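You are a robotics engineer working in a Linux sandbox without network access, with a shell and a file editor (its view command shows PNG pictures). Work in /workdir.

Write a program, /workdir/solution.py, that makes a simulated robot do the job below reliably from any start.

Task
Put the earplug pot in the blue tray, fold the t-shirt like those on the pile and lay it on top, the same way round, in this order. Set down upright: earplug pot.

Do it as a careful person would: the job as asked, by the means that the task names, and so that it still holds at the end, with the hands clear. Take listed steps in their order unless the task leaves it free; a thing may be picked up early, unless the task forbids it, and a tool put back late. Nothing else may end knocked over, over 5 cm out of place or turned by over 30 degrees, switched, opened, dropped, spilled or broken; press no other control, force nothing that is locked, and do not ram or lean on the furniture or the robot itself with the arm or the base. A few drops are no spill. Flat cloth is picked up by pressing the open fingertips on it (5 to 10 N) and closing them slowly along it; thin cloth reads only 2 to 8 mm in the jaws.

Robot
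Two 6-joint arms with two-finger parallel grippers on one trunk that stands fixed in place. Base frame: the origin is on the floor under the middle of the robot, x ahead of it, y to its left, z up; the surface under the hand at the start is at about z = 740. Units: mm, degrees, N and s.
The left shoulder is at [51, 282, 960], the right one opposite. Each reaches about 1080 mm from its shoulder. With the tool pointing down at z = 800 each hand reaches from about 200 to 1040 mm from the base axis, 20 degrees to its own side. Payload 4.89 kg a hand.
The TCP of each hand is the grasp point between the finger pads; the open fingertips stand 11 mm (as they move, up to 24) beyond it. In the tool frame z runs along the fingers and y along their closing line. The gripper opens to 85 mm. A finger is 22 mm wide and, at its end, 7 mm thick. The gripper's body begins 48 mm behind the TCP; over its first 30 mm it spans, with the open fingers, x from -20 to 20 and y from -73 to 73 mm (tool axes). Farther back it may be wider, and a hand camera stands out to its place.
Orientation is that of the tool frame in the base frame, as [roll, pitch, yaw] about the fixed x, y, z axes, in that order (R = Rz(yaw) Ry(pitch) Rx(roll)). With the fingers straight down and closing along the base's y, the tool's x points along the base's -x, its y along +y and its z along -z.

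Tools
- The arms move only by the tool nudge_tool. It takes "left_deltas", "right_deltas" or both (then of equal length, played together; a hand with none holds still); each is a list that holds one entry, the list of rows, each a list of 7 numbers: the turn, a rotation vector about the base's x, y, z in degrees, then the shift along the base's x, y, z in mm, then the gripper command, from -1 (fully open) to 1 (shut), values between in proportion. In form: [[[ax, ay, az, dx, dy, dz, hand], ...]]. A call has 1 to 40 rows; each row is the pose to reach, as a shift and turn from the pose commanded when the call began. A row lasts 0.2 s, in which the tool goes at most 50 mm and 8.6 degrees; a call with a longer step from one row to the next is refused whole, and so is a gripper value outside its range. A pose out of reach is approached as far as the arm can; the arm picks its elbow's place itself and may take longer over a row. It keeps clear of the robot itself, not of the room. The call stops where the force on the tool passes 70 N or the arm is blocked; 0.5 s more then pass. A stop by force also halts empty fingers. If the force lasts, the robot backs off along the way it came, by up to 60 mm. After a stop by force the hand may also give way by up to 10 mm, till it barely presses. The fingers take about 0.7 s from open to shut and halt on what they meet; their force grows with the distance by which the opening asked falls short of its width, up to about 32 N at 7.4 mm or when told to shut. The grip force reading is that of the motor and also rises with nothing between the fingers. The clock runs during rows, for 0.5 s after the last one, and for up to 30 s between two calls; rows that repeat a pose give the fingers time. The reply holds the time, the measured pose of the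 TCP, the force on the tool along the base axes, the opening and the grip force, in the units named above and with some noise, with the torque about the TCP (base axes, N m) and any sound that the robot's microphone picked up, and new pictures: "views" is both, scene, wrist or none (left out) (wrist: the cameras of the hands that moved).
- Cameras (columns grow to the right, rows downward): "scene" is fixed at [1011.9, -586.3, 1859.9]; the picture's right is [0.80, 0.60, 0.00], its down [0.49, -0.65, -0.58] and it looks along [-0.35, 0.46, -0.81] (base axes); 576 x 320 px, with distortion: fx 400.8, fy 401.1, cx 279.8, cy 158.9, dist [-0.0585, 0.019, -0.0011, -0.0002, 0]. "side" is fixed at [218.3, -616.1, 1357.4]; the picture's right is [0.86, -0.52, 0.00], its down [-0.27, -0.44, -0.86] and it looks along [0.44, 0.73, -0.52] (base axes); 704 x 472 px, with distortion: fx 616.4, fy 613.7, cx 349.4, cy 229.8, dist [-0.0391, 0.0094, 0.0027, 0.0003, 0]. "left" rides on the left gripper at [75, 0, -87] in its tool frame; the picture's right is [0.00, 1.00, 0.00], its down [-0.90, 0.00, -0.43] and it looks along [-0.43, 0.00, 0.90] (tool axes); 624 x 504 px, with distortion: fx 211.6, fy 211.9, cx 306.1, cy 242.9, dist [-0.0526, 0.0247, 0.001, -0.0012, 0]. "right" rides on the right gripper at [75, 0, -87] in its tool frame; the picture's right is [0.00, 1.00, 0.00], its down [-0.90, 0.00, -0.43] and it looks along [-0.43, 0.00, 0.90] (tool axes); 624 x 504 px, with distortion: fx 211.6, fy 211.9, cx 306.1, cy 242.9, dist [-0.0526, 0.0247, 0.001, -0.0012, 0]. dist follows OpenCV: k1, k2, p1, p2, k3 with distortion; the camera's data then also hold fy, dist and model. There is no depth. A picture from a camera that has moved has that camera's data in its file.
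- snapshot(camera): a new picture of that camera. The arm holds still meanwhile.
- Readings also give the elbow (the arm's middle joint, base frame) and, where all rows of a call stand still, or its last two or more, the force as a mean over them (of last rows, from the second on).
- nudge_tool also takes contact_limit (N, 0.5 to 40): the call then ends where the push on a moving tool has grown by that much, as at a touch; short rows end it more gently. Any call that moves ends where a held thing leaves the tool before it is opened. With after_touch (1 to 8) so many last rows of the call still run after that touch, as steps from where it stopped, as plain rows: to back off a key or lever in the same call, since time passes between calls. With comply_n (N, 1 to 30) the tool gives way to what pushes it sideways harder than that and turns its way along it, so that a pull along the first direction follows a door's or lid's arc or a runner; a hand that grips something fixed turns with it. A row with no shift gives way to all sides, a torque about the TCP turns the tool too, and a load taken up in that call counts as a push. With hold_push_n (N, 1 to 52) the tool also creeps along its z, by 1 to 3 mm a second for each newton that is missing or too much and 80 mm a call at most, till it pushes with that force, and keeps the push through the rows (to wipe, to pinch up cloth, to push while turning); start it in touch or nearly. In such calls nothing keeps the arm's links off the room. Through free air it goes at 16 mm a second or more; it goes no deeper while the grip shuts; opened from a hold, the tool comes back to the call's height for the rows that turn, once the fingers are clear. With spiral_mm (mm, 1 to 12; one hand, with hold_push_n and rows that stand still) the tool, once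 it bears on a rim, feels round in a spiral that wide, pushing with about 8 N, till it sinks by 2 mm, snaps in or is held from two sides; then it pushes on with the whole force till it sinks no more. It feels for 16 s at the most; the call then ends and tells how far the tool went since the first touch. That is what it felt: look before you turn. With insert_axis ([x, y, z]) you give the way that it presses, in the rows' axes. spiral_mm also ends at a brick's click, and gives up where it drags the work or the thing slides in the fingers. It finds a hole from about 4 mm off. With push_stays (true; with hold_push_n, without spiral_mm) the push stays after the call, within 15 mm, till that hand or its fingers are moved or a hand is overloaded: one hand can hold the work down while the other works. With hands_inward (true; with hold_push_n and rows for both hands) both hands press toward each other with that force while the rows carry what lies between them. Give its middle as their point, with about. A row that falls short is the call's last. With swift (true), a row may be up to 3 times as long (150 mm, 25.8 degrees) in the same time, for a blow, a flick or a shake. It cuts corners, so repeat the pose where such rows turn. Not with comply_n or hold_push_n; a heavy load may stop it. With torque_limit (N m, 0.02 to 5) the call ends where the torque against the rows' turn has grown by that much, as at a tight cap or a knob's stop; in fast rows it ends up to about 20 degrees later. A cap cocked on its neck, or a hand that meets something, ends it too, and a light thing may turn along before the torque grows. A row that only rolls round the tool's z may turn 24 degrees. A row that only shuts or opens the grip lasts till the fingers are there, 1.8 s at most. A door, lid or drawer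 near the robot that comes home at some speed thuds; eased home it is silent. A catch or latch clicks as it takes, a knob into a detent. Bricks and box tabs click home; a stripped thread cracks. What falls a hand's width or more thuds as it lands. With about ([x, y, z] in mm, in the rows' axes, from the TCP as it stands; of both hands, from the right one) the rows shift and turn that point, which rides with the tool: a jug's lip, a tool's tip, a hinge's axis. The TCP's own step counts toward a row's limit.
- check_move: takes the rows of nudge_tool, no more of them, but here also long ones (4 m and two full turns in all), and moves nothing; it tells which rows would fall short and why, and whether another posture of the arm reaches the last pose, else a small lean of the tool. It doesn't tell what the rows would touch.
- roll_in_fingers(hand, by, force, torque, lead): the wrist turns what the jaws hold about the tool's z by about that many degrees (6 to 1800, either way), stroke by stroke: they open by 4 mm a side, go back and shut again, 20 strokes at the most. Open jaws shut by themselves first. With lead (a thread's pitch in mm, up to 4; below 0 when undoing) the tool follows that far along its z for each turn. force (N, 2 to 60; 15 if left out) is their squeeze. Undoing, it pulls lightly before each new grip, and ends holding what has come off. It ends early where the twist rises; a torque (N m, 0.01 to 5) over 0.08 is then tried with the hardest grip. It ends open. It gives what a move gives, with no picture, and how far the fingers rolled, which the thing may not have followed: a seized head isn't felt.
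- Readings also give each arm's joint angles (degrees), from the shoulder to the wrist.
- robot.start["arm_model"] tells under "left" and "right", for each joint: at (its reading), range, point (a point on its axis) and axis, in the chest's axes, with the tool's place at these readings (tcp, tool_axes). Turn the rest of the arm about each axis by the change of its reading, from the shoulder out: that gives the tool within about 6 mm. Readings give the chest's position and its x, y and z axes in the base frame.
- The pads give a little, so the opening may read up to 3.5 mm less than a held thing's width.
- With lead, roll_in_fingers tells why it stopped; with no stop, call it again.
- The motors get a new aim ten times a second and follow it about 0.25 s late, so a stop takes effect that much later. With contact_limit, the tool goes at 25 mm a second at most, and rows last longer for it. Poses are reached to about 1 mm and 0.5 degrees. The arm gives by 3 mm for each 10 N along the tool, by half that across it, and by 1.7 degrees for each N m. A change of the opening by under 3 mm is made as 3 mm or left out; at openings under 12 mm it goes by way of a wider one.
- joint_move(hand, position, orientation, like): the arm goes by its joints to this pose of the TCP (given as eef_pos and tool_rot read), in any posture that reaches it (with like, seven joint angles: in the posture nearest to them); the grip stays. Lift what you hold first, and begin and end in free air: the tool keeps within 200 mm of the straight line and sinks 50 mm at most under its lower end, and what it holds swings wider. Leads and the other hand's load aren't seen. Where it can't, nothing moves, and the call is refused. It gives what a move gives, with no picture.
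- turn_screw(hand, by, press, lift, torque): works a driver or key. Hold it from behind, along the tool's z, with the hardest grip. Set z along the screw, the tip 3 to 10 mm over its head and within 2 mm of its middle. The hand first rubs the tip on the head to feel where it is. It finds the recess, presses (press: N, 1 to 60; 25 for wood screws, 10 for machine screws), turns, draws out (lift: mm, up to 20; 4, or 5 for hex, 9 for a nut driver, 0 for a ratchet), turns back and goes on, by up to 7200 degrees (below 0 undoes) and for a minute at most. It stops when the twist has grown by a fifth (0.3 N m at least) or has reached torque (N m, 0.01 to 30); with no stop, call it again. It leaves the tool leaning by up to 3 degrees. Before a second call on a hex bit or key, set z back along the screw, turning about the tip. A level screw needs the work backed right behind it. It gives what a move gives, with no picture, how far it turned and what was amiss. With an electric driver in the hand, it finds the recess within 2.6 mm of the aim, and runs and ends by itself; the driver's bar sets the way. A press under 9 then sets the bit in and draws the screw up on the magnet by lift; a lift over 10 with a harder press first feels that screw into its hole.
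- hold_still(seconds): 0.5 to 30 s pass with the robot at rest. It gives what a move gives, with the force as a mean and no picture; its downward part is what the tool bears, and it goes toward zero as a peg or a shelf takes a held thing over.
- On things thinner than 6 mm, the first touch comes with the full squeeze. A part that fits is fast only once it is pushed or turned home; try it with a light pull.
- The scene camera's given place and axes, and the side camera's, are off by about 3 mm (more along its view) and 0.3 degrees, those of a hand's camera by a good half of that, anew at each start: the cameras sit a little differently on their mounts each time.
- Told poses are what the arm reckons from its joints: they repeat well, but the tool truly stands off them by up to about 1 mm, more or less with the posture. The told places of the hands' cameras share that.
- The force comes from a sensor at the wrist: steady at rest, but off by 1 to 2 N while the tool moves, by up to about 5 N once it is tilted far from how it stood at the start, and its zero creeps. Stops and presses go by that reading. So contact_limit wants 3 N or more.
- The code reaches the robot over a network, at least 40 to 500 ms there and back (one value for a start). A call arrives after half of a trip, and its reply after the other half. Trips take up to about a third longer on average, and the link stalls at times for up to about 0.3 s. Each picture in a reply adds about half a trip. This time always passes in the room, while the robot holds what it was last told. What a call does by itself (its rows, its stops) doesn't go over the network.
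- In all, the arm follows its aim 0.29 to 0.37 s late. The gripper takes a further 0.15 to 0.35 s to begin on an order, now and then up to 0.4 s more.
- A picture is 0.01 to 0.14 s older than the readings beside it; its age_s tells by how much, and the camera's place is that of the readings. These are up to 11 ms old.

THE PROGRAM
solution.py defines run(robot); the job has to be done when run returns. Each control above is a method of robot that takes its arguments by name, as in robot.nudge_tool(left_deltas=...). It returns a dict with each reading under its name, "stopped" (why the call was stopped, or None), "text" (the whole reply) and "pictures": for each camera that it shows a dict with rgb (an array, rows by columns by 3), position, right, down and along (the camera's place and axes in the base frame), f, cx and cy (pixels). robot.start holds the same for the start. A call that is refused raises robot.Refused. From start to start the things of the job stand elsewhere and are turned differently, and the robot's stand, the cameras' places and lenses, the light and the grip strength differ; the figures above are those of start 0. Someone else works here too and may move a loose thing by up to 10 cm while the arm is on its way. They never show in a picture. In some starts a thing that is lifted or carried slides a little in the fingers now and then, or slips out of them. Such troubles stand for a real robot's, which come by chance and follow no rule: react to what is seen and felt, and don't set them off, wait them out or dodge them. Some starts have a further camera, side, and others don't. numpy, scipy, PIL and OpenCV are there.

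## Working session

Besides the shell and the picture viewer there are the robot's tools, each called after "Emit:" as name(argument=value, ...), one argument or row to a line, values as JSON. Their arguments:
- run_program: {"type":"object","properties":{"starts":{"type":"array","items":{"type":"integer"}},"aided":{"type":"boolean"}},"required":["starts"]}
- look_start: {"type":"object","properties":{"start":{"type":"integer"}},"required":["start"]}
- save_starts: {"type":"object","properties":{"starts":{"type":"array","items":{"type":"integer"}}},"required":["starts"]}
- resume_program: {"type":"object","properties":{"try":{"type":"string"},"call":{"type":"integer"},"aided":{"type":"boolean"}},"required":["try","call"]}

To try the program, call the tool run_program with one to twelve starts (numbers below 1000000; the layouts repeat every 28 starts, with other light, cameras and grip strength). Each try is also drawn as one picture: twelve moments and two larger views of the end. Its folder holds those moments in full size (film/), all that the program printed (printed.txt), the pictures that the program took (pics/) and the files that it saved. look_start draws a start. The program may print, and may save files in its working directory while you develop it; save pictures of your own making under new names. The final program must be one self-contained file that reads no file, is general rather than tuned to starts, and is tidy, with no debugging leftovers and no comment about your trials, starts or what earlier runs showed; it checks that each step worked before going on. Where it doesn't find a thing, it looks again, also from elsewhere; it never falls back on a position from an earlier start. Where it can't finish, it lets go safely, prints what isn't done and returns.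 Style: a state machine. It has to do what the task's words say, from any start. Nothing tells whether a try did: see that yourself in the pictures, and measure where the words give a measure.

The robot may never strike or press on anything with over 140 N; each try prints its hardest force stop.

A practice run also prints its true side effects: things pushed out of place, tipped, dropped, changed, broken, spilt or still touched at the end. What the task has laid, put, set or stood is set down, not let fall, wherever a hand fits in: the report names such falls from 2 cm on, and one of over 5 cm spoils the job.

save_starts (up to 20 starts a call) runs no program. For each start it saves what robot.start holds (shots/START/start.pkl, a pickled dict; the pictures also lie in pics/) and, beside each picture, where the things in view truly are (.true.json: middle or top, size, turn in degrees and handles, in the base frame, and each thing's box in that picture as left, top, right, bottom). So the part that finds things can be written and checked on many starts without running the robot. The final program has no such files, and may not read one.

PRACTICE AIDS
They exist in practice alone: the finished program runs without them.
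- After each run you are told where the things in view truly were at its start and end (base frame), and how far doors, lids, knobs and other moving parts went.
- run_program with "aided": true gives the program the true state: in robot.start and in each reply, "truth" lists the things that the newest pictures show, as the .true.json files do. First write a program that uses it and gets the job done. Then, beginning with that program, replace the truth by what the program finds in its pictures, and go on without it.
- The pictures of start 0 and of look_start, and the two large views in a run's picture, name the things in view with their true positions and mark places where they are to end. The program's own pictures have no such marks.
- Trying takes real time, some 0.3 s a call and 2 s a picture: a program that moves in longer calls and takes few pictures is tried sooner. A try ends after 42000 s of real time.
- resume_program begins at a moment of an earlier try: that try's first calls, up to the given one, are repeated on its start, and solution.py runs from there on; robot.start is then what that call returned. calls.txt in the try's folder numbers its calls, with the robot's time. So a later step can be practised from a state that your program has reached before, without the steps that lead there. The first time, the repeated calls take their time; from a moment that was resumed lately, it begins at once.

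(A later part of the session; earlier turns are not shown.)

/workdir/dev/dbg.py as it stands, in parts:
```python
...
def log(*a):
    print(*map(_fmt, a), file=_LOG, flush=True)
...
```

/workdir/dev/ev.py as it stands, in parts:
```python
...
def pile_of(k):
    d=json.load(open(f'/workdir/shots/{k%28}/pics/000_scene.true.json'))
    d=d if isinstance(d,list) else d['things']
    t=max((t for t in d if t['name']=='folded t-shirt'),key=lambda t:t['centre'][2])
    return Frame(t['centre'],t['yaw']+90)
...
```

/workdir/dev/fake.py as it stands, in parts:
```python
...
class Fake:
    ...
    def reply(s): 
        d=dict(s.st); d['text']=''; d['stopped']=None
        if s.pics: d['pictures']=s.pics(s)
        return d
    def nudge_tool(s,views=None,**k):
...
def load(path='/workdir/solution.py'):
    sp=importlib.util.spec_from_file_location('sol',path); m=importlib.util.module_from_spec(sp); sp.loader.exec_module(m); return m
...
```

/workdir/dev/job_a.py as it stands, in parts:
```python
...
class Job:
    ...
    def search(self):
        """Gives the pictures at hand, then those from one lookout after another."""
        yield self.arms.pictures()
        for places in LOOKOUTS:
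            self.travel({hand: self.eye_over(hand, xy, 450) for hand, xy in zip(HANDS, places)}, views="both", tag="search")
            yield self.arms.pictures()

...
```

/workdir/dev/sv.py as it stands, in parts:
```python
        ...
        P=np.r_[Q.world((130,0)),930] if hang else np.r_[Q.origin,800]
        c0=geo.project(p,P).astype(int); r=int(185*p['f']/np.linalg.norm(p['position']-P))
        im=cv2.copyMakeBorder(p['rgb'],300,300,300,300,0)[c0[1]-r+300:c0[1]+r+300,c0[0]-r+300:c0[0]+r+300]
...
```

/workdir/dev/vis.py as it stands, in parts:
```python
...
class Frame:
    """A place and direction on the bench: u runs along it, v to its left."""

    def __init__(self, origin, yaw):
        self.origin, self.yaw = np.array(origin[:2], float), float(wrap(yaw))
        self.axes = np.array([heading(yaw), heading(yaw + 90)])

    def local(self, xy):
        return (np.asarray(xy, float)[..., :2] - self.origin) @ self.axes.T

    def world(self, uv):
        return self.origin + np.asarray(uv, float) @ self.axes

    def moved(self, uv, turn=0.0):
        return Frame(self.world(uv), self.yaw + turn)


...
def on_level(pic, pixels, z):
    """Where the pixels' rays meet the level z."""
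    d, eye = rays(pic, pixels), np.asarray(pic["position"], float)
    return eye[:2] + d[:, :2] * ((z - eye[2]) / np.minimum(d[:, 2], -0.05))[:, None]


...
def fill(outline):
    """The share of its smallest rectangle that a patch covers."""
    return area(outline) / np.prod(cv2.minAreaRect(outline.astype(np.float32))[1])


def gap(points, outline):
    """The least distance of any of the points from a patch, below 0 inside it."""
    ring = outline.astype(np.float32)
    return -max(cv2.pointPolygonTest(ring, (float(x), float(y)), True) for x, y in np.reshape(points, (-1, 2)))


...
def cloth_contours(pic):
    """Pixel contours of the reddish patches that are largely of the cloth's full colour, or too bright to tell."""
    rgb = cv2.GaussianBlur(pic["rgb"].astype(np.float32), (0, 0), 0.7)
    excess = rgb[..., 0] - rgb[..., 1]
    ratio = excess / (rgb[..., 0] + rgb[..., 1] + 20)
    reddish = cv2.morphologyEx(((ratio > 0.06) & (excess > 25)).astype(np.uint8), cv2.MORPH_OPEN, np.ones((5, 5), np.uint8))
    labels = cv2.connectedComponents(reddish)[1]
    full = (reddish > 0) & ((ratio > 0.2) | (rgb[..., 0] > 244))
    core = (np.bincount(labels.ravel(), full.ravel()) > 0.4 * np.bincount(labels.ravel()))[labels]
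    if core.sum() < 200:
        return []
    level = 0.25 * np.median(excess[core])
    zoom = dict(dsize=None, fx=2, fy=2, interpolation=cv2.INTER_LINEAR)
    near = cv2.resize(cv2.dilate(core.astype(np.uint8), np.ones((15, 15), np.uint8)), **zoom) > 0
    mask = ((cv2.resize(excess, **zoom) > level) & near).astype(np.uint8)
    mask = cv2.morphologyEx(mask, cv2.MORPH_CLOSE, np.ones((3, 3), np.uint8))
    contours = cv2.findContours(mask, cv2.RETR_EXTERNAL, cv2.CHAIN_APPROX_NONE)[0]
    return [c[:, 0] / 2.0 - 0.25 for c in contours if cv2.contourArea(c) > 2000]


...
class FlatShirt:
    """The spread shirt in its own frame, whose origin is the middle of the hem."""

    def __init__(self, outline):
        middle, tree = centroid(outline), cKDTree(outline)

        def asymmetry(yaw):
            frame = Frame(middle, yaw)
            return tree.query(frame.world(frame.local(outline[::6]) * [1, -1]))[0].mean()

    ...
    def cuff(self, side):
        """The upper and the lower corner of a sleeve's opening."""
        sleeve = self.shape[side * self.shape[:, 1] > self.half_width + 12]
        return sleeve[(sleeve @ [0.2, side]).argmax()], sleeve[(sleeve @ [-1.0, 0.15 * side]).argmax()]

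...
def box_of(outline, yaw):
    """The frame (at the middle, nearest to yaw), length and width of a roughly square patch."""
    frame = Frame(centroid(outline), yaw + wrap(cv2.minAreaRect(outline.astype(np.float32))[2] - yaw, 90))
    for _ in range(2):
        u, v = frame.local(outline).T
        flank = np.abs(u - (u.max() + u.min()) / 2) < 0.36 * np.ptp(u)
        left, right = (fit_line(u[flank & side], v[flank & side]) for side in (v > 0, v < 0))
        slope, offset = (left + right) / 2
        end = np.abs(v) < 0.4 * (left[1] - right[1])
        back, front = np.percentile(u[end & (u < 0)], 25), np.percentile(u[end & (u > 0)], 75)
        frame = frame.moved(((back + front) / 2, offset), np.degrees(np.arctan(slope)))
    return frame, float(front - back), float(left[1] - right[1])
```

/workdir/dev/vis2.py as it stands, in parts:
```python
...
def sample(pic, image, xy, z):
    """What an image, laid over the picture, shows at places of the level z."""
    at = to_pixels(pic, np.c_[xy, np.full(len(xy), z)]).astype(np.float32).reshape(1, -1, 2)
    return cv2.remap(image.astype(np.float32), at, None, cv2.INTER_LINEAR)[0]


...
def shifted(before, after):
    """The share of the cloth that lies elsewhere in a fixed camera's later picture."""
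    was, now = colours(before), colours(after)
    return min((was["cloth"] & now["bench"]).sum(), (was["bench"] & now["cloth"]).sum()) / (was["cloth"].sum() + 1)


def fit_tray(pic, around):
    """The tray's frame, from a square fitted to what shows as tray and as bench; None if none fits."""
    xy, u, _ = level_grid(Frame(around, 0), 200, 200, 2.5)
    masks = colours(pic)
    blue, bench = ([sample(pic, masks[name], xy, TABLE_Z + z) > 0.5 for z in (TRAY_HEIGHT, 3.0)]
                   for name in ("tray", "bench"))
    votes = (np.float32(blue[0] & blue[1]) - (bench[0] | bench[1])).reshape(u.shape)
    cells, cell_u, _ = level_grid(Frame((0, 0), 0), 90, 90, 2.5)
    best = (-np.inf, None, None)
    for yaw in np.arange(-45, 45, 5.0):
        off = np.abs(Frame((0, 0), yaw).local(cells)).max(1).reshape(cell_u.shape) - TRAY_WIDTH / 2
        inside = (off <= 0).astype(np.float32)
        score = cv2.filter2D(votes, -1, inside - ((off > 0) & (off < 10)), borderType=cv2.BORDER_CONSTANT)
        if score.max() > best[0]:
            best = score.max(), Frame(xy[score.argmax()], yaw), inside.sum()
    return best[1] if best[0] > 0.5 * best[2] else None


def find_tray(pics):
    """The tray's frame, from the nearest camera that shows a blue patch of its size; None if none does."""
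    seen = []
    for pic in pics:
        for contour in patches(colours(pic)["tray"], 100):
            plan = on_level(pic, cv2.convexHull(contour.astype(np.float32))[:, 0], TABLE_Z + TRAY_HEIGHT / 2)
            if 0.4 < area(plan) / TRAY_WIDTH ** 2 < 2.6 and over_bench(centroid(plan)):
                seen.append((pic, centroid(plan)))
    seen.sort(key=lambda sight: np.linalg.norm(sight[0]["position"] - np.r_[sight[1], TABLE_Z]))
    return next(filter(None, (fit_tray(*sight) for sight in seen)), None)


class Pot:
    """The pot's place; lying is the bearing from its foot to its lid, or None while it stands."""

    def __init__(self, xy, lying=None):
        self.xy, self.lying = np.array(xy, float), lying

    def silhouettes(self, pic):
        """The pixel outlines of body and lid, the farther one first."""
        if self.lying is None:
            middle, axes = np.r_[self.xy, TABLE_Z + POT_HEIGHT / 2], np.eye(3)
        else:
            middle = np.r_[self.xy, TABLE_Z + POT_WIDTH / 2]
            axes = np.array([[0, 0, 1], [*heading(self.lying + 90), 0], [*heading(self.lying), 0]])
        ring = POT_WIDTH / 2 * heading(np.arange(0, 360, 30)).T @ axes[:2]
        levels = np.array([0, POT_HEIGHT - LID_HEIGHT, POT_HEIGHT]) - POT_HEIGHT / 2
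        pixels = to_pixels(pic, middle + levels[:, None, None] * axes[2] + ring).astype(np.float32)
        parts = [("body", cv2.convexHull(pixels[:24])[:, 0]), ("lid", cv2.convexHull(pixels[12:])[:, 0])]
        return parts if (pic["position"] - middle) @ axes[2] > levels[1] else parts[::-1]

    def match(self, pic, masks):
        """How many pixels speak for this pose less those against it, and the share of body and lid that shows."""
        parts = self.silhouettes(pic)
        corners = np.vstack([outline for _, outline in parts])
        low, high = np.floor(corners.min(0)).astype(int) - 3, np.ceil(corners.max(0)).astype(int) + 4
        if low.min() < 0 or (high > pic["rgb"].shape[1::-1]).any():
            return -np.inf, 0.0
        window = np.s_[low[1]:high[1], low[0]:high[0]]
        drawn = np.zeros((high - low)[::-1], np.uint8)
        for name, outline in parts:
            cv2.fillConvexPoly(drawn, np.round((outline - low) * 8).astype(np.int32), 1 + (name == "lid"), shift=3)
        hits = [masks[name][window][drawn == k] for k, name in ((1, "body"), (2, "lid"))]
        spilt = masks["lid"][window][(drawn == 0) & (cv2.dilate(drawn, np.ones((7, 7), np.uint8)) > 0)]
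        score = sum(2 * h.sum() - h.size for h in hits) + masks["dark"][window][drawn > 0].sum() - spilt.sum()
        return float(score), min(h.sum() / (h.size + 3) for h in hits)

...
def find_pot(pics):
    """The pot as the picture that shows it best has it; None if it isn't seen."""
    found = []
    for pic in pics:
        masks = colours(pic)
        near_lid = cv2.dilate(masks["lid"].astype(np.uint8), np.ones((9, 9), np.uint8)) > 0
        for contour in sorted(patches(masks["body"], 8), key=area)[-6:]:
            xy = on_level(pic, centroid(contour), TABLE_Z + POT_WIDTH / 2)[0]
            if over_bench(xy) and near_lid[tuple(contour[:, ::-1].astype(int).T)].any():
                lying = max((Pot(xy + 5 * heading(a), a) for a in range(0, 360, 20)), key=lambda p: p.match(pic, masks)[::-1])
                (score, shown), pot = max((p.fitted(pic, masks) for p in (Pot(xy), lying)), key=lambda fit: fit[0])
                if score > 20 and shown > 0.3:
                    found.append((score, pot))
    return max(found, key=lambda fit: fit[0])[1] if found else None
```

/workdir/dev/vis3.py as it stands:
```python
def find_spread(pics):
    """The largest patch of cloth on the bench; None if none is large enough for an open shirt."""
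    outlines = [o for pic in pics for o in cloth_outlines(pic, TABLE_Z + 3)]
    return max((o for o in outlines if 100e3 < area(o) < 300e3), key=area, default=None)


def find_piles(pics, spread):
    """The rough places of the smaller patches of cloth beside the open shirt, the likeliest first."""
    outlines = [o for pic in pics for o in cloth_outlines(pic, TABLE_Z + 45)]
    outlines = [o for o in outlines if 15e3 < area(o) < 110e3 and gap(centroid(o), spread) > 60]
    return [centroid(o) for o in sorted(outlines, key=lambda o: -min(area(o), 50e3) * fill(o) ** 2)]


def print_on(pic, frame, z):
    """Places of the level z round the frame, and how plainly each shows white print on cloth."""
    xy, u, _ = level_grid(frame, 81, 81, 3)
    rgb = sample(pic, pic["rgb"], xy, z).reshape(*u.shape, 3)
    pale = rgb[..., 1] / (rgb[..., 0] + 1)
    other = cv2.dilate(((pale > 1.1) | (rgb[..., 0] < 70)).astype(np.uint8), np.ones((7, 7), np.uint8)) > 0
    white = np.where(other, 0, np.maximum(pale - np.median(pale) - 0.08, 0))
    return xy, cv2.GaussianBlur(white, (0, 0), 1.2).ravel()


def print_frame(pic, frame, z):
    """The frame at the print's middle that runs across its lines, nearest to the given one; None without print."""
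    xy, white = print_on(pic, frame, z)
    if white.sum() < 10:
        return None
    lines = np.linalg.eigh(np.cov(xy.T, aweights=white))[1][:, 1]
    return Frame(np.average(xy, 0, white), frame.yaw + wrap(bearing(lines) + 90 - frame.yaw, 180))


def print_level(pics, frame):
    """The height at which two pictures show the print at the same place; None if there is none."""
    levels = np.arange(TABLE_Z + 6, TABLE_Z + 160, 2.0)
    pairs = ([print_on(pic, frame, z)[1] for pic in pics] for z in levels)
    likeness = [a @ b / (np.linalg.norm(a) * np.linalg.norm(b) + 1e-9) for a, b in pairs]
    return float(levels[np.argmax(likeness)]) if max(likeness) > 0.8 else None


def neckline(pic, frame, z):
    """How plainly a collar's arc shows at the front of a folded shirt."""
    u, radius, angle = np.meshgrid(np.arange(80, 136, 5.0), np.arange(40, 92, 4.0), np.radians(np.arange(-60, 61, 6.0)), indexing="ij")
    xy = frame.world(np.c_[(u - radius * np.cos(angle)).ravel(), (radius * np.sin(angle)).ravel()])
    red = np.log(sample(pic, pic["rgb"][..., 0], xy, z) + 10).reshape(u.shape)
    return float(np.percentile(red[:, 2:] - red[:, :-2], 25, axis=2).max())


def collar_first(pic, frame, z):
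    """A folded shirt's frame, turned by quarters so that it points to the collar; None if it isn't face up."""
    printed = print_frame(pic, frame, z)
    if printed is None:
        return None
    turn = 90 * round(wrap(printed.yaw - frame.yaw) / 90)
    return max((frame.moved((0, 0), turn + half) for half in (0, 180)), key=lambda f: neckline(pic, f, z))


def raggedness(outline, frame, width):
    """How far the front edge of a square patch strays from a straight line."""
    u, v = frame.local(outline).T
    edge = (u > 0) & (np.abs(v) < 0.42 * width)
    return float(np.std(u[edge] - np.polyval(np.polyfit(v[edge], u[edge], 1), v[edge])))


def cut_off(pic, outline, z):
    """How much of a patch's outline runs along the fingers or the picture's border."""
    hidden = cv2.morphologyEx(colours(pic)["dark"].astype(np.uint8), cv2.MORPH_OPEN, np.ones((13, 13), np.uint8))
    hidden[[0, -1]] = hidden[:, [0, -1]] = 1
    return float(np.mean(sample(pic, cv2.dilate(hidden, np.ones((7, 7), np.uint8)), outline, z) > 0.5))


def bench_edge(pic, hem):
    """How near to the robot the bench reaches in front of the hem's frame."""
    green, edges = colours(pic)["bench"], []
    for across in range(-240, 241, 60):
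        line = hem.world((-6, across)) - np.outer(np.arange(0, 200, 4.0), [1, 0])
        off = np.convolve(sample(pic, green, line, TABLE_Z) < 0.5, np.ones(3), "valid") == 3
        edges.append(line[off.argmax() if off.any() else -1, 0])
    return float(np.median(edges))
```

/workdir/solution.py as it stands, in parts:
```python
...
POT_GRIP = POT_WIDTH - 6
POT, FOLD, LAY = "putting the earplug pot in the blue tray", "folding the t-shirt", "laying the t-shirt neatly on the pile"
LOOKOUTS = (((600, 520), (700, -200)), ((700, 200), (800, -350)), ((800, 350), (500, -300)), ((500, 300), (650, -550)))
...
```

```bash
mkdir -p /workdir/dev/f && cd /workdir/dev/f && cat > a_see.py <<'EOF'
"""Puts the earplug pot in the blue tray, folds the t-shirt like those on the pile and lays it on top.

Lengths are in mm and angles in degrees, in the robot's base frame. The states of the job (class Job):

    survey
    seek_pot -> aim_at_pot -> grip_pot -> carry_pot (or right_pot, if it lies) -> set_pot -> leave_pot -> seek_pot
    view_shirt -> fold_side -> check_side (for each side) -> fold_half -> check_half
    turn_round -> lift_pack -> lay_pack -> check_pile -> seek_pot (a last look at the tray)
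"""
from collections import Counter
from contextlib import suppress

import cv2
import numpy as np
from scipy.spatial import cKDTree
from scipy.spatial.transform import Rotation

# The robot
HANDS = ("left", "right")
SHOULDER_AXIS = {"left": np.array([60.0, 420.0]), "right": np.array([60.0, -420.0])}
SHOULDER_Z = 960.0
NEAREST, FARTHEST = 178.0, 792.0  # usable distance from shoulder to wrist
OPEN = 85.0
TIP = 24.0  # from the TCP to the shut fingertips
LOOKOUTS = (((600, 520), (700, -200)), ((700, 200), (800, -350)), ((800, 350), (500, -300)), ((500, 300), (650, -550)))

# The things
TABLE_Z = 740.0
POT_WIDTH, POT_HEIGHT, LID_HEIGHT = 33.0, 52.0, 10.0
POT_GRIP = POT_WIDTH - 6
TRAY_WIDTH, TRAY_HEIGHT, TRAY_FLOOR = 108.0, 35.0, 4.0

# Handling the cloth
EDGE_INSET, FOLD_INSET = 26.0, 38.0  # how far a pinch begins inside a plain edge and inside a fold
HANG_SLACK = 7.0  # a side fold opens while the shirt hangs, so it is made this much narrower than the pile
HEM_LINE, SLEEVE_LINE = -1.0, 10.0  # from the wanted edge to the line that each hand folds about
HEM_SHORT = 18.0  # the hem is laid this far short of the shoulders
LAY_SPREAD, LAY_STRETCH = 78.0, 4.0  # each hand's distance from the shirt's middle, and how far it draws it taut
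LAY_END = 31.0  # from the fold to the fingertips, once the shirt is laid
NEAT = 25.0  # how far a neatly folded shirt may be off the pile's size and edges

POT = "putting the earplug pot in the blue tray"
FOLD = "folding the t-shirt"
LAY = "laying the t-shirt neatly on the pile"


# Plane geometry

def unit(v):
    v = np.asarray(v, float)
    return v / np.linalg.norm(v)


def heading(degrees):
    return np.array([np.cos(np.radians(degrees)), np.sin(np.radians(degrees))])


def bearing(v):
    return float(np.degrees(np.arctan2(v[1], v[0])))


def wrap(degrees, period=360.0):
    return (degrees + period / 2) % period - period / 2


def distance(a, b):
    return float(np.linalg.norm(np.subtract(a, b)))


class Frame:
    """A place and direction on the bench: u runs along it, v to its left."""

    def __init__(self, origin, yaw):
        self.origin, self.yaw = np.array(origin[:2], float), float(wrap(yaw))
        self.axes = np.array([heading(yaw), heading(yaw + 90)])

    def local(self, xy):
        return (np.asarray(xy, float)[..., :2] - self.origin) @ self.axes.T

    def world(self, uv):
        return self.origin + np.asarray(uv, float) @ self.axes

    def moved(self, uv, turn=0.0):
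        return Frame(self.world(uv), self.yaw + turn)


def area(outline):
    return abs(cv2.contourArea(outline.astype(np.float32)))


def centroid(outline):
    m = cv2.moments(outline.astype(np.float32))
    return np.array([m["m10"], m["m01"]]) / m["m00"]


def fill(outline):
    """The share of its smallest rectangle that a patch covers."""
    return area(outline) / np.prod(cv2.minAreaRect(outline.astype(np.float32))[1])


def gap(points, outline):
    """The least distance of any of the points from a patch, below 0 inside it."""
    ring = outline.astype(np.float32)
    return -max(cv2.pointPolygonTest(ring, (float(x), float(y)), True) for x, y in np.reshape(points, (-1, 2)))


def square(frame, length, width):
    return frame.world(np.array([[1, 1], [-1, 1], [-1, -1], [1, -1]]) * [length / 2, width / 2])


def level_grid(frame, half_u, half_v, step):
    u, v = np.meshgrid(np.arange(-half_u, half_u + 0.1, step), np.arange(-half_v, half_v + 0.1, step), indexing="ij")
    return frame.world(np.c_[u.ravel(), v.ravel()]), u.shape


def resample(outline, step=2.0):
    ring = np.vstack([outline, outline[:1]])
    run_length = np.r_[0, np.cumsum(np.linalg.norm(np.diff(ring, axis=0), axis=1))]
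    at = np.arange(0, run_length[-1], step)
    return np.c_[np.interp(at, run_length, ring[:, 0]), np.interp(at, run_length, ring[:, 1])]


def fit_line(x, y):
    """Slope and offset of a line through the points, heedless of strays."""
    weight = np.ones(len(x))
    for _ in range(8):
        line = np.polyfit(x, y, 1, w=weight)
        weight = 1 / np.sqrt(1 + ((y - np.polyval(line, x)) / 2.0) ** 2)
    return line


def box_of(outline, yaw):
    """The frame (at the middle, nearest to yaw), length and width of a roughly square patch."""
    frame = Frame(centroid(outline), yaw + wrap(cv2.minAreaRect(outline.astype(np.float32))[2] - yaw, 90))
    for _ in range(2):
        u, v = frame.local(outline).T
        flank = np.abs(u - (u.max() + u.min()) / 2) < 0.36 * np.ptp(u)
        left, right = (fit_line(u[flank & side], v[flank & side]) for side in (v > 0, v < 0))
        slope, offset = (left + right) / 2
        end = np.abs(v) < 0.4 * (left[1] - right[1])
        back, front = np.percentile(u[end & (u < 0)], 25), np.percentile(u[end & (u > 0)], 75)
        frame = frame.moved(((back + front) / 2, offset), np.degrees(np.arctan(slope)))
    return frame, float(front - back), float(left[1] - right[1])


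def raggedness(outline, frame, width):
    """How far the front edge of a square patch strays from a straight line."""
    u, v = frame.local(outline).T
    edge = (u > 0) & (np.abs(v) < 0.42 * width)
    return float(np.std(u[edge] - np.polyval(np.polyfit(v[edge], u[edge], 1), v[edge])))


def over_bench(xy):
    return 200 < xy[0] < 1200 and abs(xy[1]) < 900


# Cameras and colours

def lens(pic):
    matrix = np.array([[pic["f"], 0, pic["cx"]], [0, pic.get("fy", pic["f"]), pic["cy"]], [0, 0, 1.0]])
    return matrix, np.array(pic.get("dist", np.zeros(5)), float)


def camera_axes(pic):
    return np.array([pic["right"], pic["down"], pic["along"]], float)


def on_level(pic, pixels, z):
    """Where the pixels' rays meet the level z."""
    flat = cv2.undistortPoints(np.asarray(pixels, np.float64).reshape(-1, 1, 2), *lens(pic))[:, 0]
    rays, eye = np.c_[flat, np.ones(len(flat))] @ camera_axes(pic), np.asarray(pic["position"], float)
    return eye[:2] + rays[:, :2] * ((z - eye[2]) / np.minimum(rays[:, 2], -0.05))[:, None]


def to_pixels(pic, points):
    seen = (np.asarray(points, float).reshape(-1, 3) - pic["position"]) @ camera_axes(pic).T
    seen[:, 2] = np.maximum(seen[:, 2], 1.0)
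    return cv2.projectPoints(seen, np.zeros(3), np.zeros(3), *lens(pic))[0][:, 0]


def sample(pic, image, xy, z):
    """What an image, laid over the picture, shows at places of the level z."""
    at = to_pixels(pic, np.c_[xy, np.full(len(xy), z)]).astype(np.float32).reshape(1, -1, 2)
    return cv2.remap(image.astype(np.float32), at, None, cv2.INTER_LINEAR)[0]


def smoothed(pic):
    return cv2.GaussianBlur(pic["rgb"].astype(np.float32), (0, 0), 0.7)


def morph(mask, operation, size):
    return cv2.morphologyEx(mask.astype(np.uint8), operation, np.ones((size, size), np.uint8))


def patches(mask, least):
    contours = cv2.findContours(mask.astype(np.uint8), cv2.RETR_EXTERNAL, cv2.CHAIN_APPROX_NONE)[0]
    return [c[:, 0].astype(float) for c in contours if cv2.contourArea(c) >= least]


def colours(pic):
    """Masks of a picture's pixels by hue, which shade hardly changes; body and lid are the pot's."""
    red, green, blue = cv2.split(smoothed(pic) + 1)
    greenish = (green > 1.15 * red + 5) & (green > blue + 2)
    bench_hue = np.median((green / blue)[greenish]) if greenish.any() else 1.25
    tray = (blue > 1.12 * green + 3) & (blue > 1.3 * red + 3)
    walled = np.zeros(tray.shape, np.uint8)
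    for contour in patches(tray, 100):
        cv2.fillConvexPoly(walled, cv2.convexHull(contour.astype(np.int32)), 1)
    walled = (morph(walled, cv2.MORPH_ERODE, 5) > 0) & ~tray
    body = (green > 1.35 * red + 4) & ((green > 1.28 * bench_hue * blue + 2) | walled)
    body |= (green > 1.85 * bench_hue * blue + 2) & (red < 1.6 * green) & (green < 110)
    dark = (green < 55) & ~body & ~tray
    warmest = np.where(green < 115, 1.7, 1.25)
    lid = (red > 0.87 * green) & (red < warmest * green) & (blue > 0.68 * green) & (blue < 1.12 * green) & ~dark
    return dict(bench=greenish & ~body, body=body, tray=tray, dark=dark, lid=lid, cloth=red > 1.3 * green + 15)


# Seeing the tray and the pot

def fit_tray(pic, around):
    """The tray's frame, from a square fitted to what shows as tray and as bench; None if none fits."""
    xy, shape = level_grid(Frame(around, 0), 200, 200, 2.5)
    masks = colours(pic)
    blue, bench = ([sample(pic, masks[name], xy, TABLE_Z + z) > 0.5 for z in (TRAY_HEIGHT, 3.0)]
                   for name in ("tray", "bench"))
    votes = (np.float32(blue[0] & blue[1]) - (bench[0] | bench[1])).reshape(shape)
    cells, cells_shape = level_grid(Frame((0, 0), 0), 90, 90, 2.5)
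    best = (-np.inf, None, None)
    for yaw in np.arange(-45, 45, 5.0):
        off = np.abs(Frame((0, 0), yaw).local(cells)).max(1).reshape(cells_shape) - TRAY_WIDTH / 2
        inside = (off <= 0).astype(np.float32)
        score = cv2.filter2D(votes, -1, inside - ((off > 0) & (off < 10)), borderType=cv2.BORDER_CONSTANT)
        if score.max() > best[0]:
            best = score.max(), Frame(xy[score.argmax()], yaw), inside.sum()
    return best[1] if best[0] > 0.5 * best[2] else None


def find_tray(pics):
    """The tray's frame, from the nearest camera that shows a blue patch of its size; None if none does."""
    seen = []
    for pic in pics:
        for contour in patches(colours(pic)["tray"], 100):
            plan = on_level(pic, cv2.convexHull(contour.astype(np.float32))[:, 0], TABLE_Z + TRAY_HEIGHT / 2)
            if 0.4 < area(plan) / TRAY_WIDTH ** 2 < 2.6 and over_bench(centroid(plan)):
                seen.append((pic, centroid(plan)))
    seen.sort(key=lambda sight: distance(sight[0]["position"], np.r_[sight[1], TABLE_Z]))
    return next(filter(None, (fit_tray(*sight) for sight in seen)), None)


class Pot:
    """The pot's place; lying is the bearing from its foot to its lid, or None while it stands."""

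    def __init__(self, xy, lying=None):
        self.xy, self.lying = np.array(xy, float), lying

    @property
    def stands(self):
        return self.lying is None

    def silhouettes(self, pic):
        """The pixel outlines of body and lid, the farther one first."""
        if self.stands:
            middle, axes = np.r_[self.xy, TABLE_Z + POT_HEIGHT / 2], np.eye(3)
        else:
            middle = np.r_[self.xy, TABLE_Z + POT_WIDTH / 2]
            axes = np.array([[0, 0, 1], [*heading(self.lying + 90), 0], [*heading(self.lying), 0]])
        ring = POT_WIDTH / 2 * heading(np.arange(0, 360, 30)).T @ axes[:2]
        levels = np.array([0, POT_HEIGHT - LID_HEIGHT, POT_HEIGHT]) - POT_HEIGHT / 2
        pixels = to_pixels(pic, middle + levels[:, None, None] * axes[2] + ring).astype(np.float32)
        parts = [("body", cv2.convexHull(pixels[:24])[:, 0]), ("lid", cv2.convexHull(pixels[12:])[:, 0])]
        return parts if (pic["position"] - middle) @ axes[2] > levels[1] else parts[::-1]

    def match(self, pic, masks):
        """How many pixels speak for this pose less those against it, and the share of body and lid that shows."""
        parts = self.silhouettes(pic)
        corners = np.vstack([outline for _, outline in parts])
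        low, high = np.floor(corners.min(0)).astype(int) - 3, np.ceil(corners.max(0)).astype(int) + 4
        if low.min() < 0 or (high > pic["rgb"].shape[1::-1]).any():
            return -np.inf, 0.0
        window = np.s_[low[1]:high[1], low[0]:high[0]]
        drawn = np.zeros((high - low)[::-1], np.uint8)
        for name, outline in parts:
            cv2.fillConvexPoly(drawn, np.round((outline - low) * 8).astype(np.int32), 1 + (name == "lid"), shift=3)
        hits = [masks[name][window][drawn == k] for k, name in ((1, "body"), (2, "lid"))]
        spilt = masks["lid"][window][(drawn == 0) & (morph(drawn, cv2.MORPH_DILATE, 7) > 0)]
        score = sum(2 * h.sum() - h.size for h in hits) + masks["dark"][window][drawn > 0].sum() - spilt.sum()
        return float(score), min(h.sum() / (h.size + 3) for h in hits)

    def fitted(self, pic, masks):
        """The best match near this pose, and the pose that has it."""
        pot, best = self, self.match(pic, masks)
        for step in (8, 8, 4, 4, 2, 1):
            moves = [Pot(pot.xy + step * heading(a), pot.lying) for a in range(0, 360, 60)]
            if not pot.stands:
                moves += [Pot(pot.xy, pot.lying + 2 * step * sign) for sign in (1, -1)]
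            for move in moves:
                match = move.match(pic, masks)
                if match > best:
                    pot, best = move, match
        return best, pot


def find_pot(pics):
    """The pot as the picture that shows it best has it; None if it isn't seen."""
    found = []
    for pic in pics:
        masks = colours(pic)
        near_lid = morph(masks["lid"], cv2.MORPH_DILATE, 9) > 0
        for contour in sorted(patches(masks["body"], 8), key=area)[-6:]:
            xy = on_level(pic, centroid(contour), TABLE_Z + POT_WIDTH / 2)[0]
            if over_bench(xy) and near_lid[tuple(contour[:, ::-1].astype(int).T)].any():
                guesses = (Pot(xy + 5 * heading(a), a) for a in range(0, 360, 20))
                lying = max(guesses, key=lambda guess: guess.match(pic, masks)[::-1])
                (score, shown), pot = max((p.fitted(pic, masks) for p in (Pot(xy), lying)), key=lambda fit: fit[0])
                if score > 20 and shown > 0.3:
                    found.append((score, pot))
    return max(found, key=lambda fit: fit[0])[1] if found else None


# Seeing the cloth

def cloth_contours(pic):
    """Pixel contours of the reddish patches that are largely of the cloth's full colour, or too bright to tell."""
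    red, green, _ = cv2.split(smoothed(pic))
    excess = red - green
    ratio = excess / (red + green + 20)
    reddish = morph((ratio > 0.06) & (excess > 25), cv2.MORPH_OPEN, 5)
    labels = cv2.connectedComponents(reddish)[1]
    full = (reddish > 0) & ((ratio > 0.2) | (red > 244))
    core = (np.bincount(labels.ravel(), full.ravel()) > 0.4 * np.bincount(labels.ravel()))[labels]
    if core.sum() < 200:
        return []
    zoom = dict(dsize=None, fx=2, fy=2, interpolation=cv2.INTER_LINEAR)
    near = cv2.resize(morph(core, cv2.MORPH_DILATE, 15), **zoom) > 0
    mask = (cv2.resize(excess, **zoom) > 0.25 * np.median(excess[core])) & near
    return [contour / 2 - 0.25 for contour in patches(morph(mask, cv2.MORPH_CLOSE, 3), 2000)]


def cloth_outlines(pic, z):
    outlines = [resample(on_level(pic, contour, z)) for contour in cloth_contours(pic)]
    return [o for o in outlines if len(o) > 50 and area(o) > 5000 and over_bench(centroid(o))]


def nearest_outline(pic, z, xy):
    outlines = [o for o in cloth_outlines(pic, z) if area(o) > 15e3]
    return min(outlines, key=lambda o: distance(centroid(o), xy), default=None)


def find_spread(pics):
    """The largest patch of cloth on the bench; None if none is large enough for an open shirt."""
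    outlines = [o for pic in pics for o in cloth_outlines(pic, TABLE_Z + 3)]
    return max((o for o in outlines if 100e3 < area(o) < 300e3), key=area, default=None)


def find_piles(pics, spread):
    """The rough places of the smaller patches of cloth beside the open shirt, the likeliest first."""
    outlines = [o for pic in pics for o in cloth_outlines(pic, TABLE_Z + 45)]
    outlines = [o for o in outlines if 15e3 < area(o) < 110e3 and gap(centroid(o), spread) > 60]
    return [centroid(o) for o in sorted(outlines, key=lambda o: -min(area(o), 50e3) * fill(o) ** 2)]


def cut_off(pic, outline, z):
    """How much of a patch's outline runs along the fingers or the picture's border."""
    hidden = morph(colours(pic)["dark"], cv2.MORPH_OPEN, 13)
    hidden[[0, -1]] = hidden[:, [0, -1]] = 1
    return float(np.mean(sample(pic, morph(hidden, cv2.MORPH_DILATE, 7), outline, z) > 0.5))


def shifted(before, after):
    """The share of the cloth that lies elsewhere in a fixed camera's later picture."""
    was, now = colours(before), colours(after)
    bared, covered = (was["cloth"] & now["bench"]).sum(), (was["bench"] & now["cloth"]).sum()
    return min(bared, covered) / (was["cloth"].sum() + 1)


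def bench_edge(pic, hem):
    """How near to the robot the bench reaches in front of the hem's frame."""
    bench, edges = colours(pic)["bench"], []
    for across in range(-240, 241, 60):
        line = hem.world((-6, across)) - np.outer(np.arange(0, 200, 4.0), [1, 0])
        off = np.convolve(sample(pic, bench, line, TABLE_Z) < 0.5, np.ones(3), "valid") == 3
        edges.append(line[off.argmax() if off.any() else -1, 0])
    return float(np.median(edges))


class FlatShirt:
    """The spread shirt in its own frame, whose origin is the middle of the hem."""

    def __init__(self, outline):
        middle, tree = centroid(outline), cKDTree(outline)

        def asymmetry(yaw):
            mirror = Frame(middle, yaw)
            return tree.query(mirror.world(mirror.local(outline[::6]) * [1, -1]))[0].mean()

        frame = Frame(middle, min(np.arange(0, 180, 3.0), key=asymmetry))
        uv = frame.local(outline)
        if uv[np.abs(uv[:, 1]).argmax(), 0] < 0:
            frame = frame.moved((0, 0), 180)
        for _ in range(2):
            u, v = frame.local(outline).T
            share = (u - u.min()) / np.ptp(u)
            body = (share > 0.08) & (share < 0.45)
            left, right = (fit_line(u[body & side], v[body & side]) for side in (v > 0, v < 0))
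            slope, offset = (left + right) / 2
            hem = np.median(u[(share < 0.06) & (np.abs(v) < 0.8 * left[1])])
            frame = frame.moved((hem, offset + slope * hem), np.degrees(np.arctan(slope)))
        self.frame, self.shape = frame, frame.local(outline)
        self.asymmetry = asymmetry(frame.yaw)
        self.half_width = float(left[1] - right[1]) / 2
        self.length = float(self.shape[:, 0].max())

    def cuff(self, side):
        """The upper and the lower corner of a sleeve's opening."""
        sleeve = self.shape[side * self.shape[:, 1] > self.half_width + 12]
        return sleeve[(sleeve @ [0.2, side]).argmax()], sleeve[(sleeve @ [-1.0, 0.15 * side]).argmax()]

    def follow(self, outline, keep):
        """Moves the frame so that the kept part of the shape lies on the outline."""
        part, tree = self.shape[keep][::2], cKDTree(outline)
        for scale in (30, 30, 20, 20, 10, 10, 6, 6, 4, 4, 4, 3, 3, 3):
            points = self.frame.world(part)
            miss, index = tree.query(points)
            along = np.roll(outline, -3, 0)[index] - np.roll(outline, 3, 0)[index]
            normal = along[:, ::-1] * [1, -1] / (np.linalg.norm(along, axis=1, keepdims=True) + 1e-9)
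            arm = points - self.frame.origin
            rows = np.c_[normal, arm[:, 0] * normal[:, 1] - arm[:, 1] * normal[:, 0]]
            weight = 1 / (1 + (miss / scale) ** 2)
            error = np.sum((outline[index] - points) * normal, 1)
            step = np.linalg.lstsq(rows * weight[:, None], error * weight, rcond=None)[0]
            self.frame = Frame(self.frame.origin + step[:2], self.frame.yaw + np.degrees(step[2]))


def print_on(pic, frame, z):
    """Places of the level z round the frame, and how plainly each shows white print on cloth."""
    xy, shape = level_grid(frame, 81, 81, 3)
    rgb = sample(pic, pic["rgb"], xy, z).reshape(*shape, 3)
    pale = rgb[..., 1] / (rgb[..., 0] + 1)
    other = morph((pale > 1.1) | (rgb[..., 0] < 70), cv2.MORPH_DILATE, 7) > 0
    white = np.where(other, 0, np.maximum(pale - np.median(pale) - 0.08, 0))
    return xy, cv2.GaussianBlur(white, (0, 0), 1.2).ravel()


def print_frame(pic, frame, z):
    """The frame at the print's middle that runs across its lines, nearest to the given one; None without print."""
    xy, white = print_on(pic, frame, z)
    if white.sum() < 10:
        return None
    lines = np.linalg.eigh(np.cov(xy.T, aweights=white))[1][:, 1]
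    return Frame(np.average(xy, 0, white), frame.yaw + wrap(bearing(lines) + 90 - frame.yaw, 180))


def print_level(pics, frame):
    """The height at which two pictures show the print at the same place; None if there is none."""
    levels = np.arange(TABLE_Z + 6, TABLE_Z + 160, 2.0)
    pairs = ([print_on(pic, frame, z)[1] for pic in pics] for z in levels)
    likeness = [a @ b / (np.linalg.norm(a) * np.linalg.norm(b) + 1e-9) for a, b in pairs]
    return float(levels[np.argmax(likeness)]) if max(likeness) > 0.8 else None


def neckline(pic, frame, z):
    """How plainly a collar's arc shows at the front of a folded shirt."""
    u, radius, angle = np.meshgrid(np.arange(80, 136, 5.0), np.arange(40, 92, 4.0),
                                   np.radians(np.arange(-60, 61, 6.0)), indexing="ij")
    xy = frame.world(np.c_[(u - radius * np.cos(angle)).ravel(), (radius * np.sin(angle)).ravel()])
    red = np.log(sample(pic, pic["rgb"][..., 0], xy, z) + 10).reshape(u.shape)
    return float(np.percentile(red[:, 2:] - red[:, :-2], 25, axis=2).max())


def collar_first(pic, frame, z):
    """A folded shirt's frame, turned by quarters so that it points to the collar; None if it isn't face up."""
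    printed = print_frame(pic, frame, z)
    if printed is None:
        return None
    turn = 90 * round(wrap(printed.yaw - frame.yaw) / 90)
    return max((frame.moved((0, 0), turn + half) for half in (0, 180)), key=lambda f: neckline(pic, f, z))


EOF
cat > b_move.py <<'EOF'
# Moving the arms

def leaning(lean):
    return Rotation.from_rotvec(np.radians([lean[1], -lean[0], 0.0]))


def attitude(yaw=0.0, lean=(0.0, 0.0)):
    """Fingers down, closing across yaw; lean (degrees, as a level vector) is where they point."""
    return leaning(lean) * Rotation.from_euler("xyz", [180, 0, 180 + yaw], degrees=True)


def closing_yaw(outward, near):
    """The yaw nearest to near at which the jaws close along the bearing outward."""
    return near + wrap(outward + 90 - near, 180)


class Way:
    """A waypoint of one hand: the place of the shut fingertips, the attitude and the opening."""

    def __init__(self, xy, z, turn, width=0.0):
        self.tip, self.turn, self.width = np.array([xy[0], xy[1], z], float), turn, float(width)

    @property
    def tcp(self):
        return self.tip - self.turn.apply([0, 0, TIP])

    def but(self, xy=None, z=None, turn=None, width=None, shift=(0, 0, 0)):
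        way = Way(self.tip if xy is None else xy, self.tip[2] if z is None else z,
                  self.turn if turn is None else turn, self.width if width is None else width)
        way.tip += shift
        return way

    def over(self, z):
        return self.but(z=max(self.tip[2], z))

    def along(self, length):
        return self.but(shift=self.turn.apply([0, 0, length]))

    def turn_to(self, other):
        """The rotation vector, in degrees, from this attitude to the other's."""
        return np.degrees((other.turn * self.turn.inv()).as_rotvec())

    def towards(self, other, share):
        turn = Rotation.from_rotvec(np.radians(self.turn_to(other)) * share) * self.turn
        tip = self.tip + (other.tip - self.tip) * share
        return Way(tip, tip[2], turn, self.width + (other.width - self.width) * share)


def stretch(hand, way):
    """The distance from the shoulder to the first wrist joint that this waypoint asks of the arm."""
    tool = way.turn.apply([0, 0, 1.0])
    wrist = way.tcp - 142 * tool - [*SHOULDER_AXIS[hand], SHOULDER_Z]
    aside = np.arcsin(min(1.0, 134 / np.linalg.norm(wrist[:2]))) * (1 if hand == "left" else -1)
    ahead = heading(bearing(wrist) + np.degrees(aside))
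    back = unit(np.cross([-ahead[1], ahead[0], 0], tool))
    return float(np.hypot((wrist[:2] + 100 * back[:2]) @ ahead, wrist[2] + 100 * back[2]))


def in_reach(hand, way):
    return NEAREST < stretch(hand, way) < FARTHEST


def within_reach(hand, wanted):
    """The waypoint with the least added lean, to or from the shoulder, that brings it within the arm's reach."""
    radial = unit(wanted.tip[:2] - SHOULDER_AXIS[hand])
    sign = 1 if stretch(hand, wanted) > (NEAREST + FARTHEST) / 2 else -1
    for more in np.arange(0, 50, 1.5):
        way = wanted.but(turn=leaning(sign * more * radial) * wanted.turn)
        if in_reach(hand, way):
            break
    return way


def reaching(hand, xy, z, yaw, lean=(0.0, 0.0), width=0.0):
    return within_reach(hand, Way(xy, z, attitude(yaw, lean), width))


def eye_over(hand, xy, height):
    """The open hand with its camera at that height over a place of the bench."""
    return reaching(hand, np.add(xy, [75, 0]), TABLE_Z + height - 87 - TIP, 0, width=OPEN)


def aslant(pot, lean):
    """The hand at a lying pot, leaning away from the lid; at a lean of 90 degrees less the pot stands."""
    yaw, middle = pot.lying + 180, (POT_WIDTH if lean > 0 else POT_HEIGHT) / 2
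    return Way(pot.xy, TABLE_Z + 3 + middle, attitude(yaw, lean * heading(yaw)), 56).along(9)


def swing(count):
    """The steps of a fold: the share of the flap that is still outside (1 to -1) and the share done (0 to 1)."""
    share = np.linspace(0, 1, count + 1)[1:]
    outside = 0.5 * np.cos(np.pi * share) + 0.5 - share
    return list(zip(outside, (1 - outside) / 2))


class Arms:
    """Both arms, moved through waypoints; reply is the robot's latest."""

    ROW_SECONDS, MOST_ROWS = 0.2, 40

    def __init__(self, robot):
        self.robot, self.reply = robot, robot.start
        self.asked = {hand: self.width(hand) for hand in HANDS}

    def width(self, hand):
        return float(self.reply[hand + "_grip_width"])

    def grip(self, hand):
        return float(self.reply[hand + "_grasp_force"])

    def picture(self, camera):
        return self.reply["pictures"][camera]

    def pictures(self):
        return list(self.reply["pictures"].values())

    def now(self, hand):
        turn = Rotation.from_euler("xyz", self.reply[hand + "_tool_rot"], degrees=True)
        tip = np.array(self.reply[hand + "_eef_pos"], float) + turn.apply([0, 0, TIP])
        return Way(tip, tip[2], turn, self.asked[hand])

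    def is_at(self, hand, way):
        now = self.now(hand)
        return distance(now.tip, way.tip) < 14 and np.linalg.norm(now.turn_to(way)) < 10

    def steps(self, paths, speed, spin, grip_speed):
        """The paths cut into rows, so that the hands pass their waypoints together."""
        at = {hand: self.now(hand) for hand in paths}
        steps = {hand: [] for hand in paths}
        for k in range(max(map(len, paths.values()))):
            goal = {hand: path[min(k, len(path) - 1)] for hand, path in paths.items()}
            seconds = max(max(distance(goal[h].tcp, at[h].tcp) / speed, np.linalg.norm(at[h].turn_to(goal[h])) / spin,
                              abs(goal[h].width - at[h].width) / grip_speed) for h in paths)
            count = max(1, int(np.ceil(seconds / self.ROW_SECONDS - 0.02)))
            for hand in paths:
                steps[hand] += [at[hand].towards(goal[hand], (i + 1) / count) for i in range(count)]
            at = goal
        return steps

    @staticmethod
    def row(start, way):
        return np.r_[start.turn_to(way), way.tcp - start.tcp, np.clip(1 - 2 * way.width / OPEN, -1, 1)].tolist()

    def move(self, paths, speed=230.0, spin=40.0, grip_speed=120.0, **options):
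        """Plays the hands' waypoints together; tells whether the hands got to the last."""
        steps = self.steps(paths, speed, spin, grip_speed)
        at = {hand: self.now(hand) for hand in paths}
        for first in range(0, max(map(len, steps.values())), self.MOST_ROWS):
            part = {hand: ways[first:first + self.MOST_ROWS] for hand, ways in steps.items()}
            deltas = {hand + "_deltas": [[self.row(at[hand], way) for way in part[hand]]] for hand in paths}
            self.reply = self.robot.nudge_tool(**deltas, **options)
            at = {hand: part[hand][-1] for hand in paths}
            self.asked.update({hand: at[hand].width for hand in paths})
            if self.reply["stopped"]:
                return False
        return all(self.is_at(hand, at[hand]) for hand in paths)

    def by_joints(self, hand, way):
        """Takes a free hand there in the posture nearest to the one it began in, if it can."""
        with suppress(self.robot.Refused):
            self.reply = self.robot.joint_move(hand=hand, position=way.tcp.tolist(),
                                               orientation=way.turn.as_euler("xyz", degrees=True).tolist(),
                                               like=list(self.robot.start[hand + "_joint angles"]))

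    def travel(self, goals, **options):
        """Moves free hands, rising first and sinking last; one that finds no straight way goes by its joints."""
        clear, high = TABLE_Z + 100, TABLE_Z + 170
        for attempt in range(3):
            for hand, goal in goals.items():
                if attempt and not self.reply["stopped"] and not self.is_at(hand, goal):
                    self.move({hand: [self.now(hand).over(high)]})
                    self.by_joints(hand, goal.over(high))
            paths = {hand: [self.now(hand).over(clear), goal.over(clear), goal] for hand, goal in goals.items()}
            if self.move(paths, **options):
                return True
            if self.reply["stopped"] and "left the tool" not in self.reply["stopped"]:
                break
        return False


EOF
```

```text
(no output)
```

```bash
cd /workdir/dev; python - <<'EOF'
import json,numpy as np,ev,re
from vis import Frame
for k in (0,1,2,3,4,6,7,8,9,10,11,13):
    d=json.load(open(f'/workdir/shots/{k}/pics/000_scene.true.json'))['things']
    P=ev.pile_of(k)
    print(k,[(P.local(t['centre']).round(1).tolist(),round(t['centre'][2]),round(t['yaw']+90-P.yaw,1),t.get('size')) for t in d if t['name']=='folded t-shirt'])
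for k in (28,29,2,31,32,34,91,36,37,38,67,41):
    P=ev.pile_of(k)
    l=[l for l in open(f'/workdir/runs/016_start{k}/log.txt') if l.startswith('pile')][-1]
    a=eval(re.search(r'\[.*?\]',l).group(0)); print(k,P.local(a).round(1),round(float(l.split(']')[1].split()[0])-P.yaw,1),l.split(']')[1])
EOF
```

```text
0 [([0.0, 0.0], 792, 0.0, [215.0, 244.0, 21.0]), ([8.2, 11.2], 771, 1.0, [215.0, 244.0, 21.0]), ([2.3, 2.8], 750, -1.0, [215.0, 244.0, 21.0])]
1 [([0.0, 0.0], 792, 0.0, [215.0, 244.0, 21.0]), ([4.9, 6.1], 771, 1.0, [215.0, 244.0, 21.0]), ([-1.9, -3.0], 750, -1.0, [215.0, 244.0, 21.0])]
2 [([0.0, 0.0], 792, 0.0, [215.0, 244.0, 21.0]), ([4.9, 6.1], 771, 1.0, [215.0, 244.0, 21.0]), ([-0.9, -3.0], 750, -1.0, [215.0, 244.0, 21.0])]
3 [([0.0, 0.0], 792, 0.0, [215.0, 244.0, 21.0]), ([7.8, 9.4], 771, 1.0, [215.0, 244.0, 21.0]), ([3.1, 0.7], 750, -2.0, [215.0, 244.0, 21.0])]
4 [([0.0, 0.0], 792, 0.0, [215.0, 244.0, 21.0]), ([3.8, 4.2], 771, 1.0, [215.0, 244.0, 21.0]), ([-1.8, -4.1], 750, -1.0, [215.0, 244.0, 21.0])]
6 [([0.0, 0.0], 792, 0.0, [215.0, 244.0, 21.0]), ([7.9, 10.3], 771, 2.0, [215.0, 244.0, 21.0]), ([2.2, 1.8], 750, -1.0, [215.0, 244.0, 21.0])]
7 [([0.0, 0.0], 792, 0.0, [215.0, 244.0, 21.0]), ([3.9, 4.1], 771, 1.0, [215.0, 244.0, 21.0]), ([-1.9, -4.1], 750, -1.0, [215.0, 244.0, 21.0])]
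8 [([0.0, 0.0], 792, 0.0, [215.0, 244.0, 21.0]), ([5.9, -3.9], 771, 1.0, [215.0, 244.0, 21.0]), ([0.7, -8.0], 750, -2.0, [215.0, 244.0, 21.0])]
9 [([0.0, 0.0], 792, 0.0, [215.0, 244.0, 21.0]), ([4.0, 0.5], 771, 1.0, [215.0, 244.0, 21.0]), ([-1.1, -7.2], 750, -1.0, [215.0, 244.0, 21.0])]
10 [([0.0, 0.0], 792, 0.0, [215.0, 244.0, 21.0]), ([5.6, -1.7], 771, 1.0, [215.0, 244.0, 21.0]), ([-0.5, -6.3], 750, -2.0, [215.0, 244.0, 21.0])]
11 [([0.0, 0.0], 792, 0.0, [215.0, 244.0, 21.0]), ([7.0, 6.0], 771, 1.0, [215.0, 244.0, 21.0]), ([-1.0, -2.0], 750, -1.0, [215.0, 244.0, 21.0])]
13 [([0.0, 0.0], 792, 0.0, [215.0, 244.0, 21.0]), ([3.9, 4.1], 771, 1.0, [215.0, 244.0, 21.0]), ([-1.9, -4.1], 750, -1.0, [215.0, 244.0, 21.0])]
28 [-2.5 -0.8] 1.4  7.4 (234.9, 206.8) 800.0 [-8.0, 11.2
29 [-5.   0.6] 0.8  -0.21 (235.9, 208.0) 802.0 [-7.7, 11.9
2 [1.  0.6] 1.0  0.01 (234.9, 207.3) 800.0 [-8.3, 10.7
31 [-3.  -3.4] 0.9  5.9 (236.9, 209.0) 796.0 [-8.1, 11.8
32 [-2.  -4.2] 0.8  -2.2 (234.7, 207.3) 800.0 [-8.0, 11.1
34 [-0.1 -1.9] 1.8  6.8 (236.5, 208.1) 796.0 [-8.0, 11.7
91 [-1.9 -2.7] 1.3  -0.73 (234.4, 206.8) 800.0 [-8.0, 10.6
36 [-0.3 -0.5] 0.8  -11.2 (235.3, 207.2) 800.0 [-8.2, 10.6
37 [-1.7 -1.1] 0.9  -6.1 (235.2, 207.4) 800.0 [-8.0, 11.5
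38 [-0.  -0.8] 0.8  -13.2 (234.4, 206.6) 798.0 [-7.8, 11.4
67 [-2.1 -2.8] 0.8  0.83 (233.8, 206.1) 802.0 [-8.4, 10.3
41 [ 0.4 -3.5] 1.1  -0.86 (235.6, 207.8) 798.0 [-7.8, 11.9
```

```bash
cd /workdir/dev/f && python mk.py dev "{58: dict(LAY_STRETCH=8.0), 62: dict(LAY_STRETCH=8.0), 69: dict(LAY_STRETCH=8.0)}" && tail -1 /workdir/solution.py && cd .. && python sim.py 7
```

```text
_TABLE = {(574.5, -330.7, 333.4): {'LAY_STRETCH': 8.0}, (680.3, -271.1, 417.7): {'LAY_STRETCH': 8.0}, (590.8, -239.8, 280.5): {'LAY_STRETCH': 8.0}}
Done.
calls 37 time 121 cpu 2.0
```

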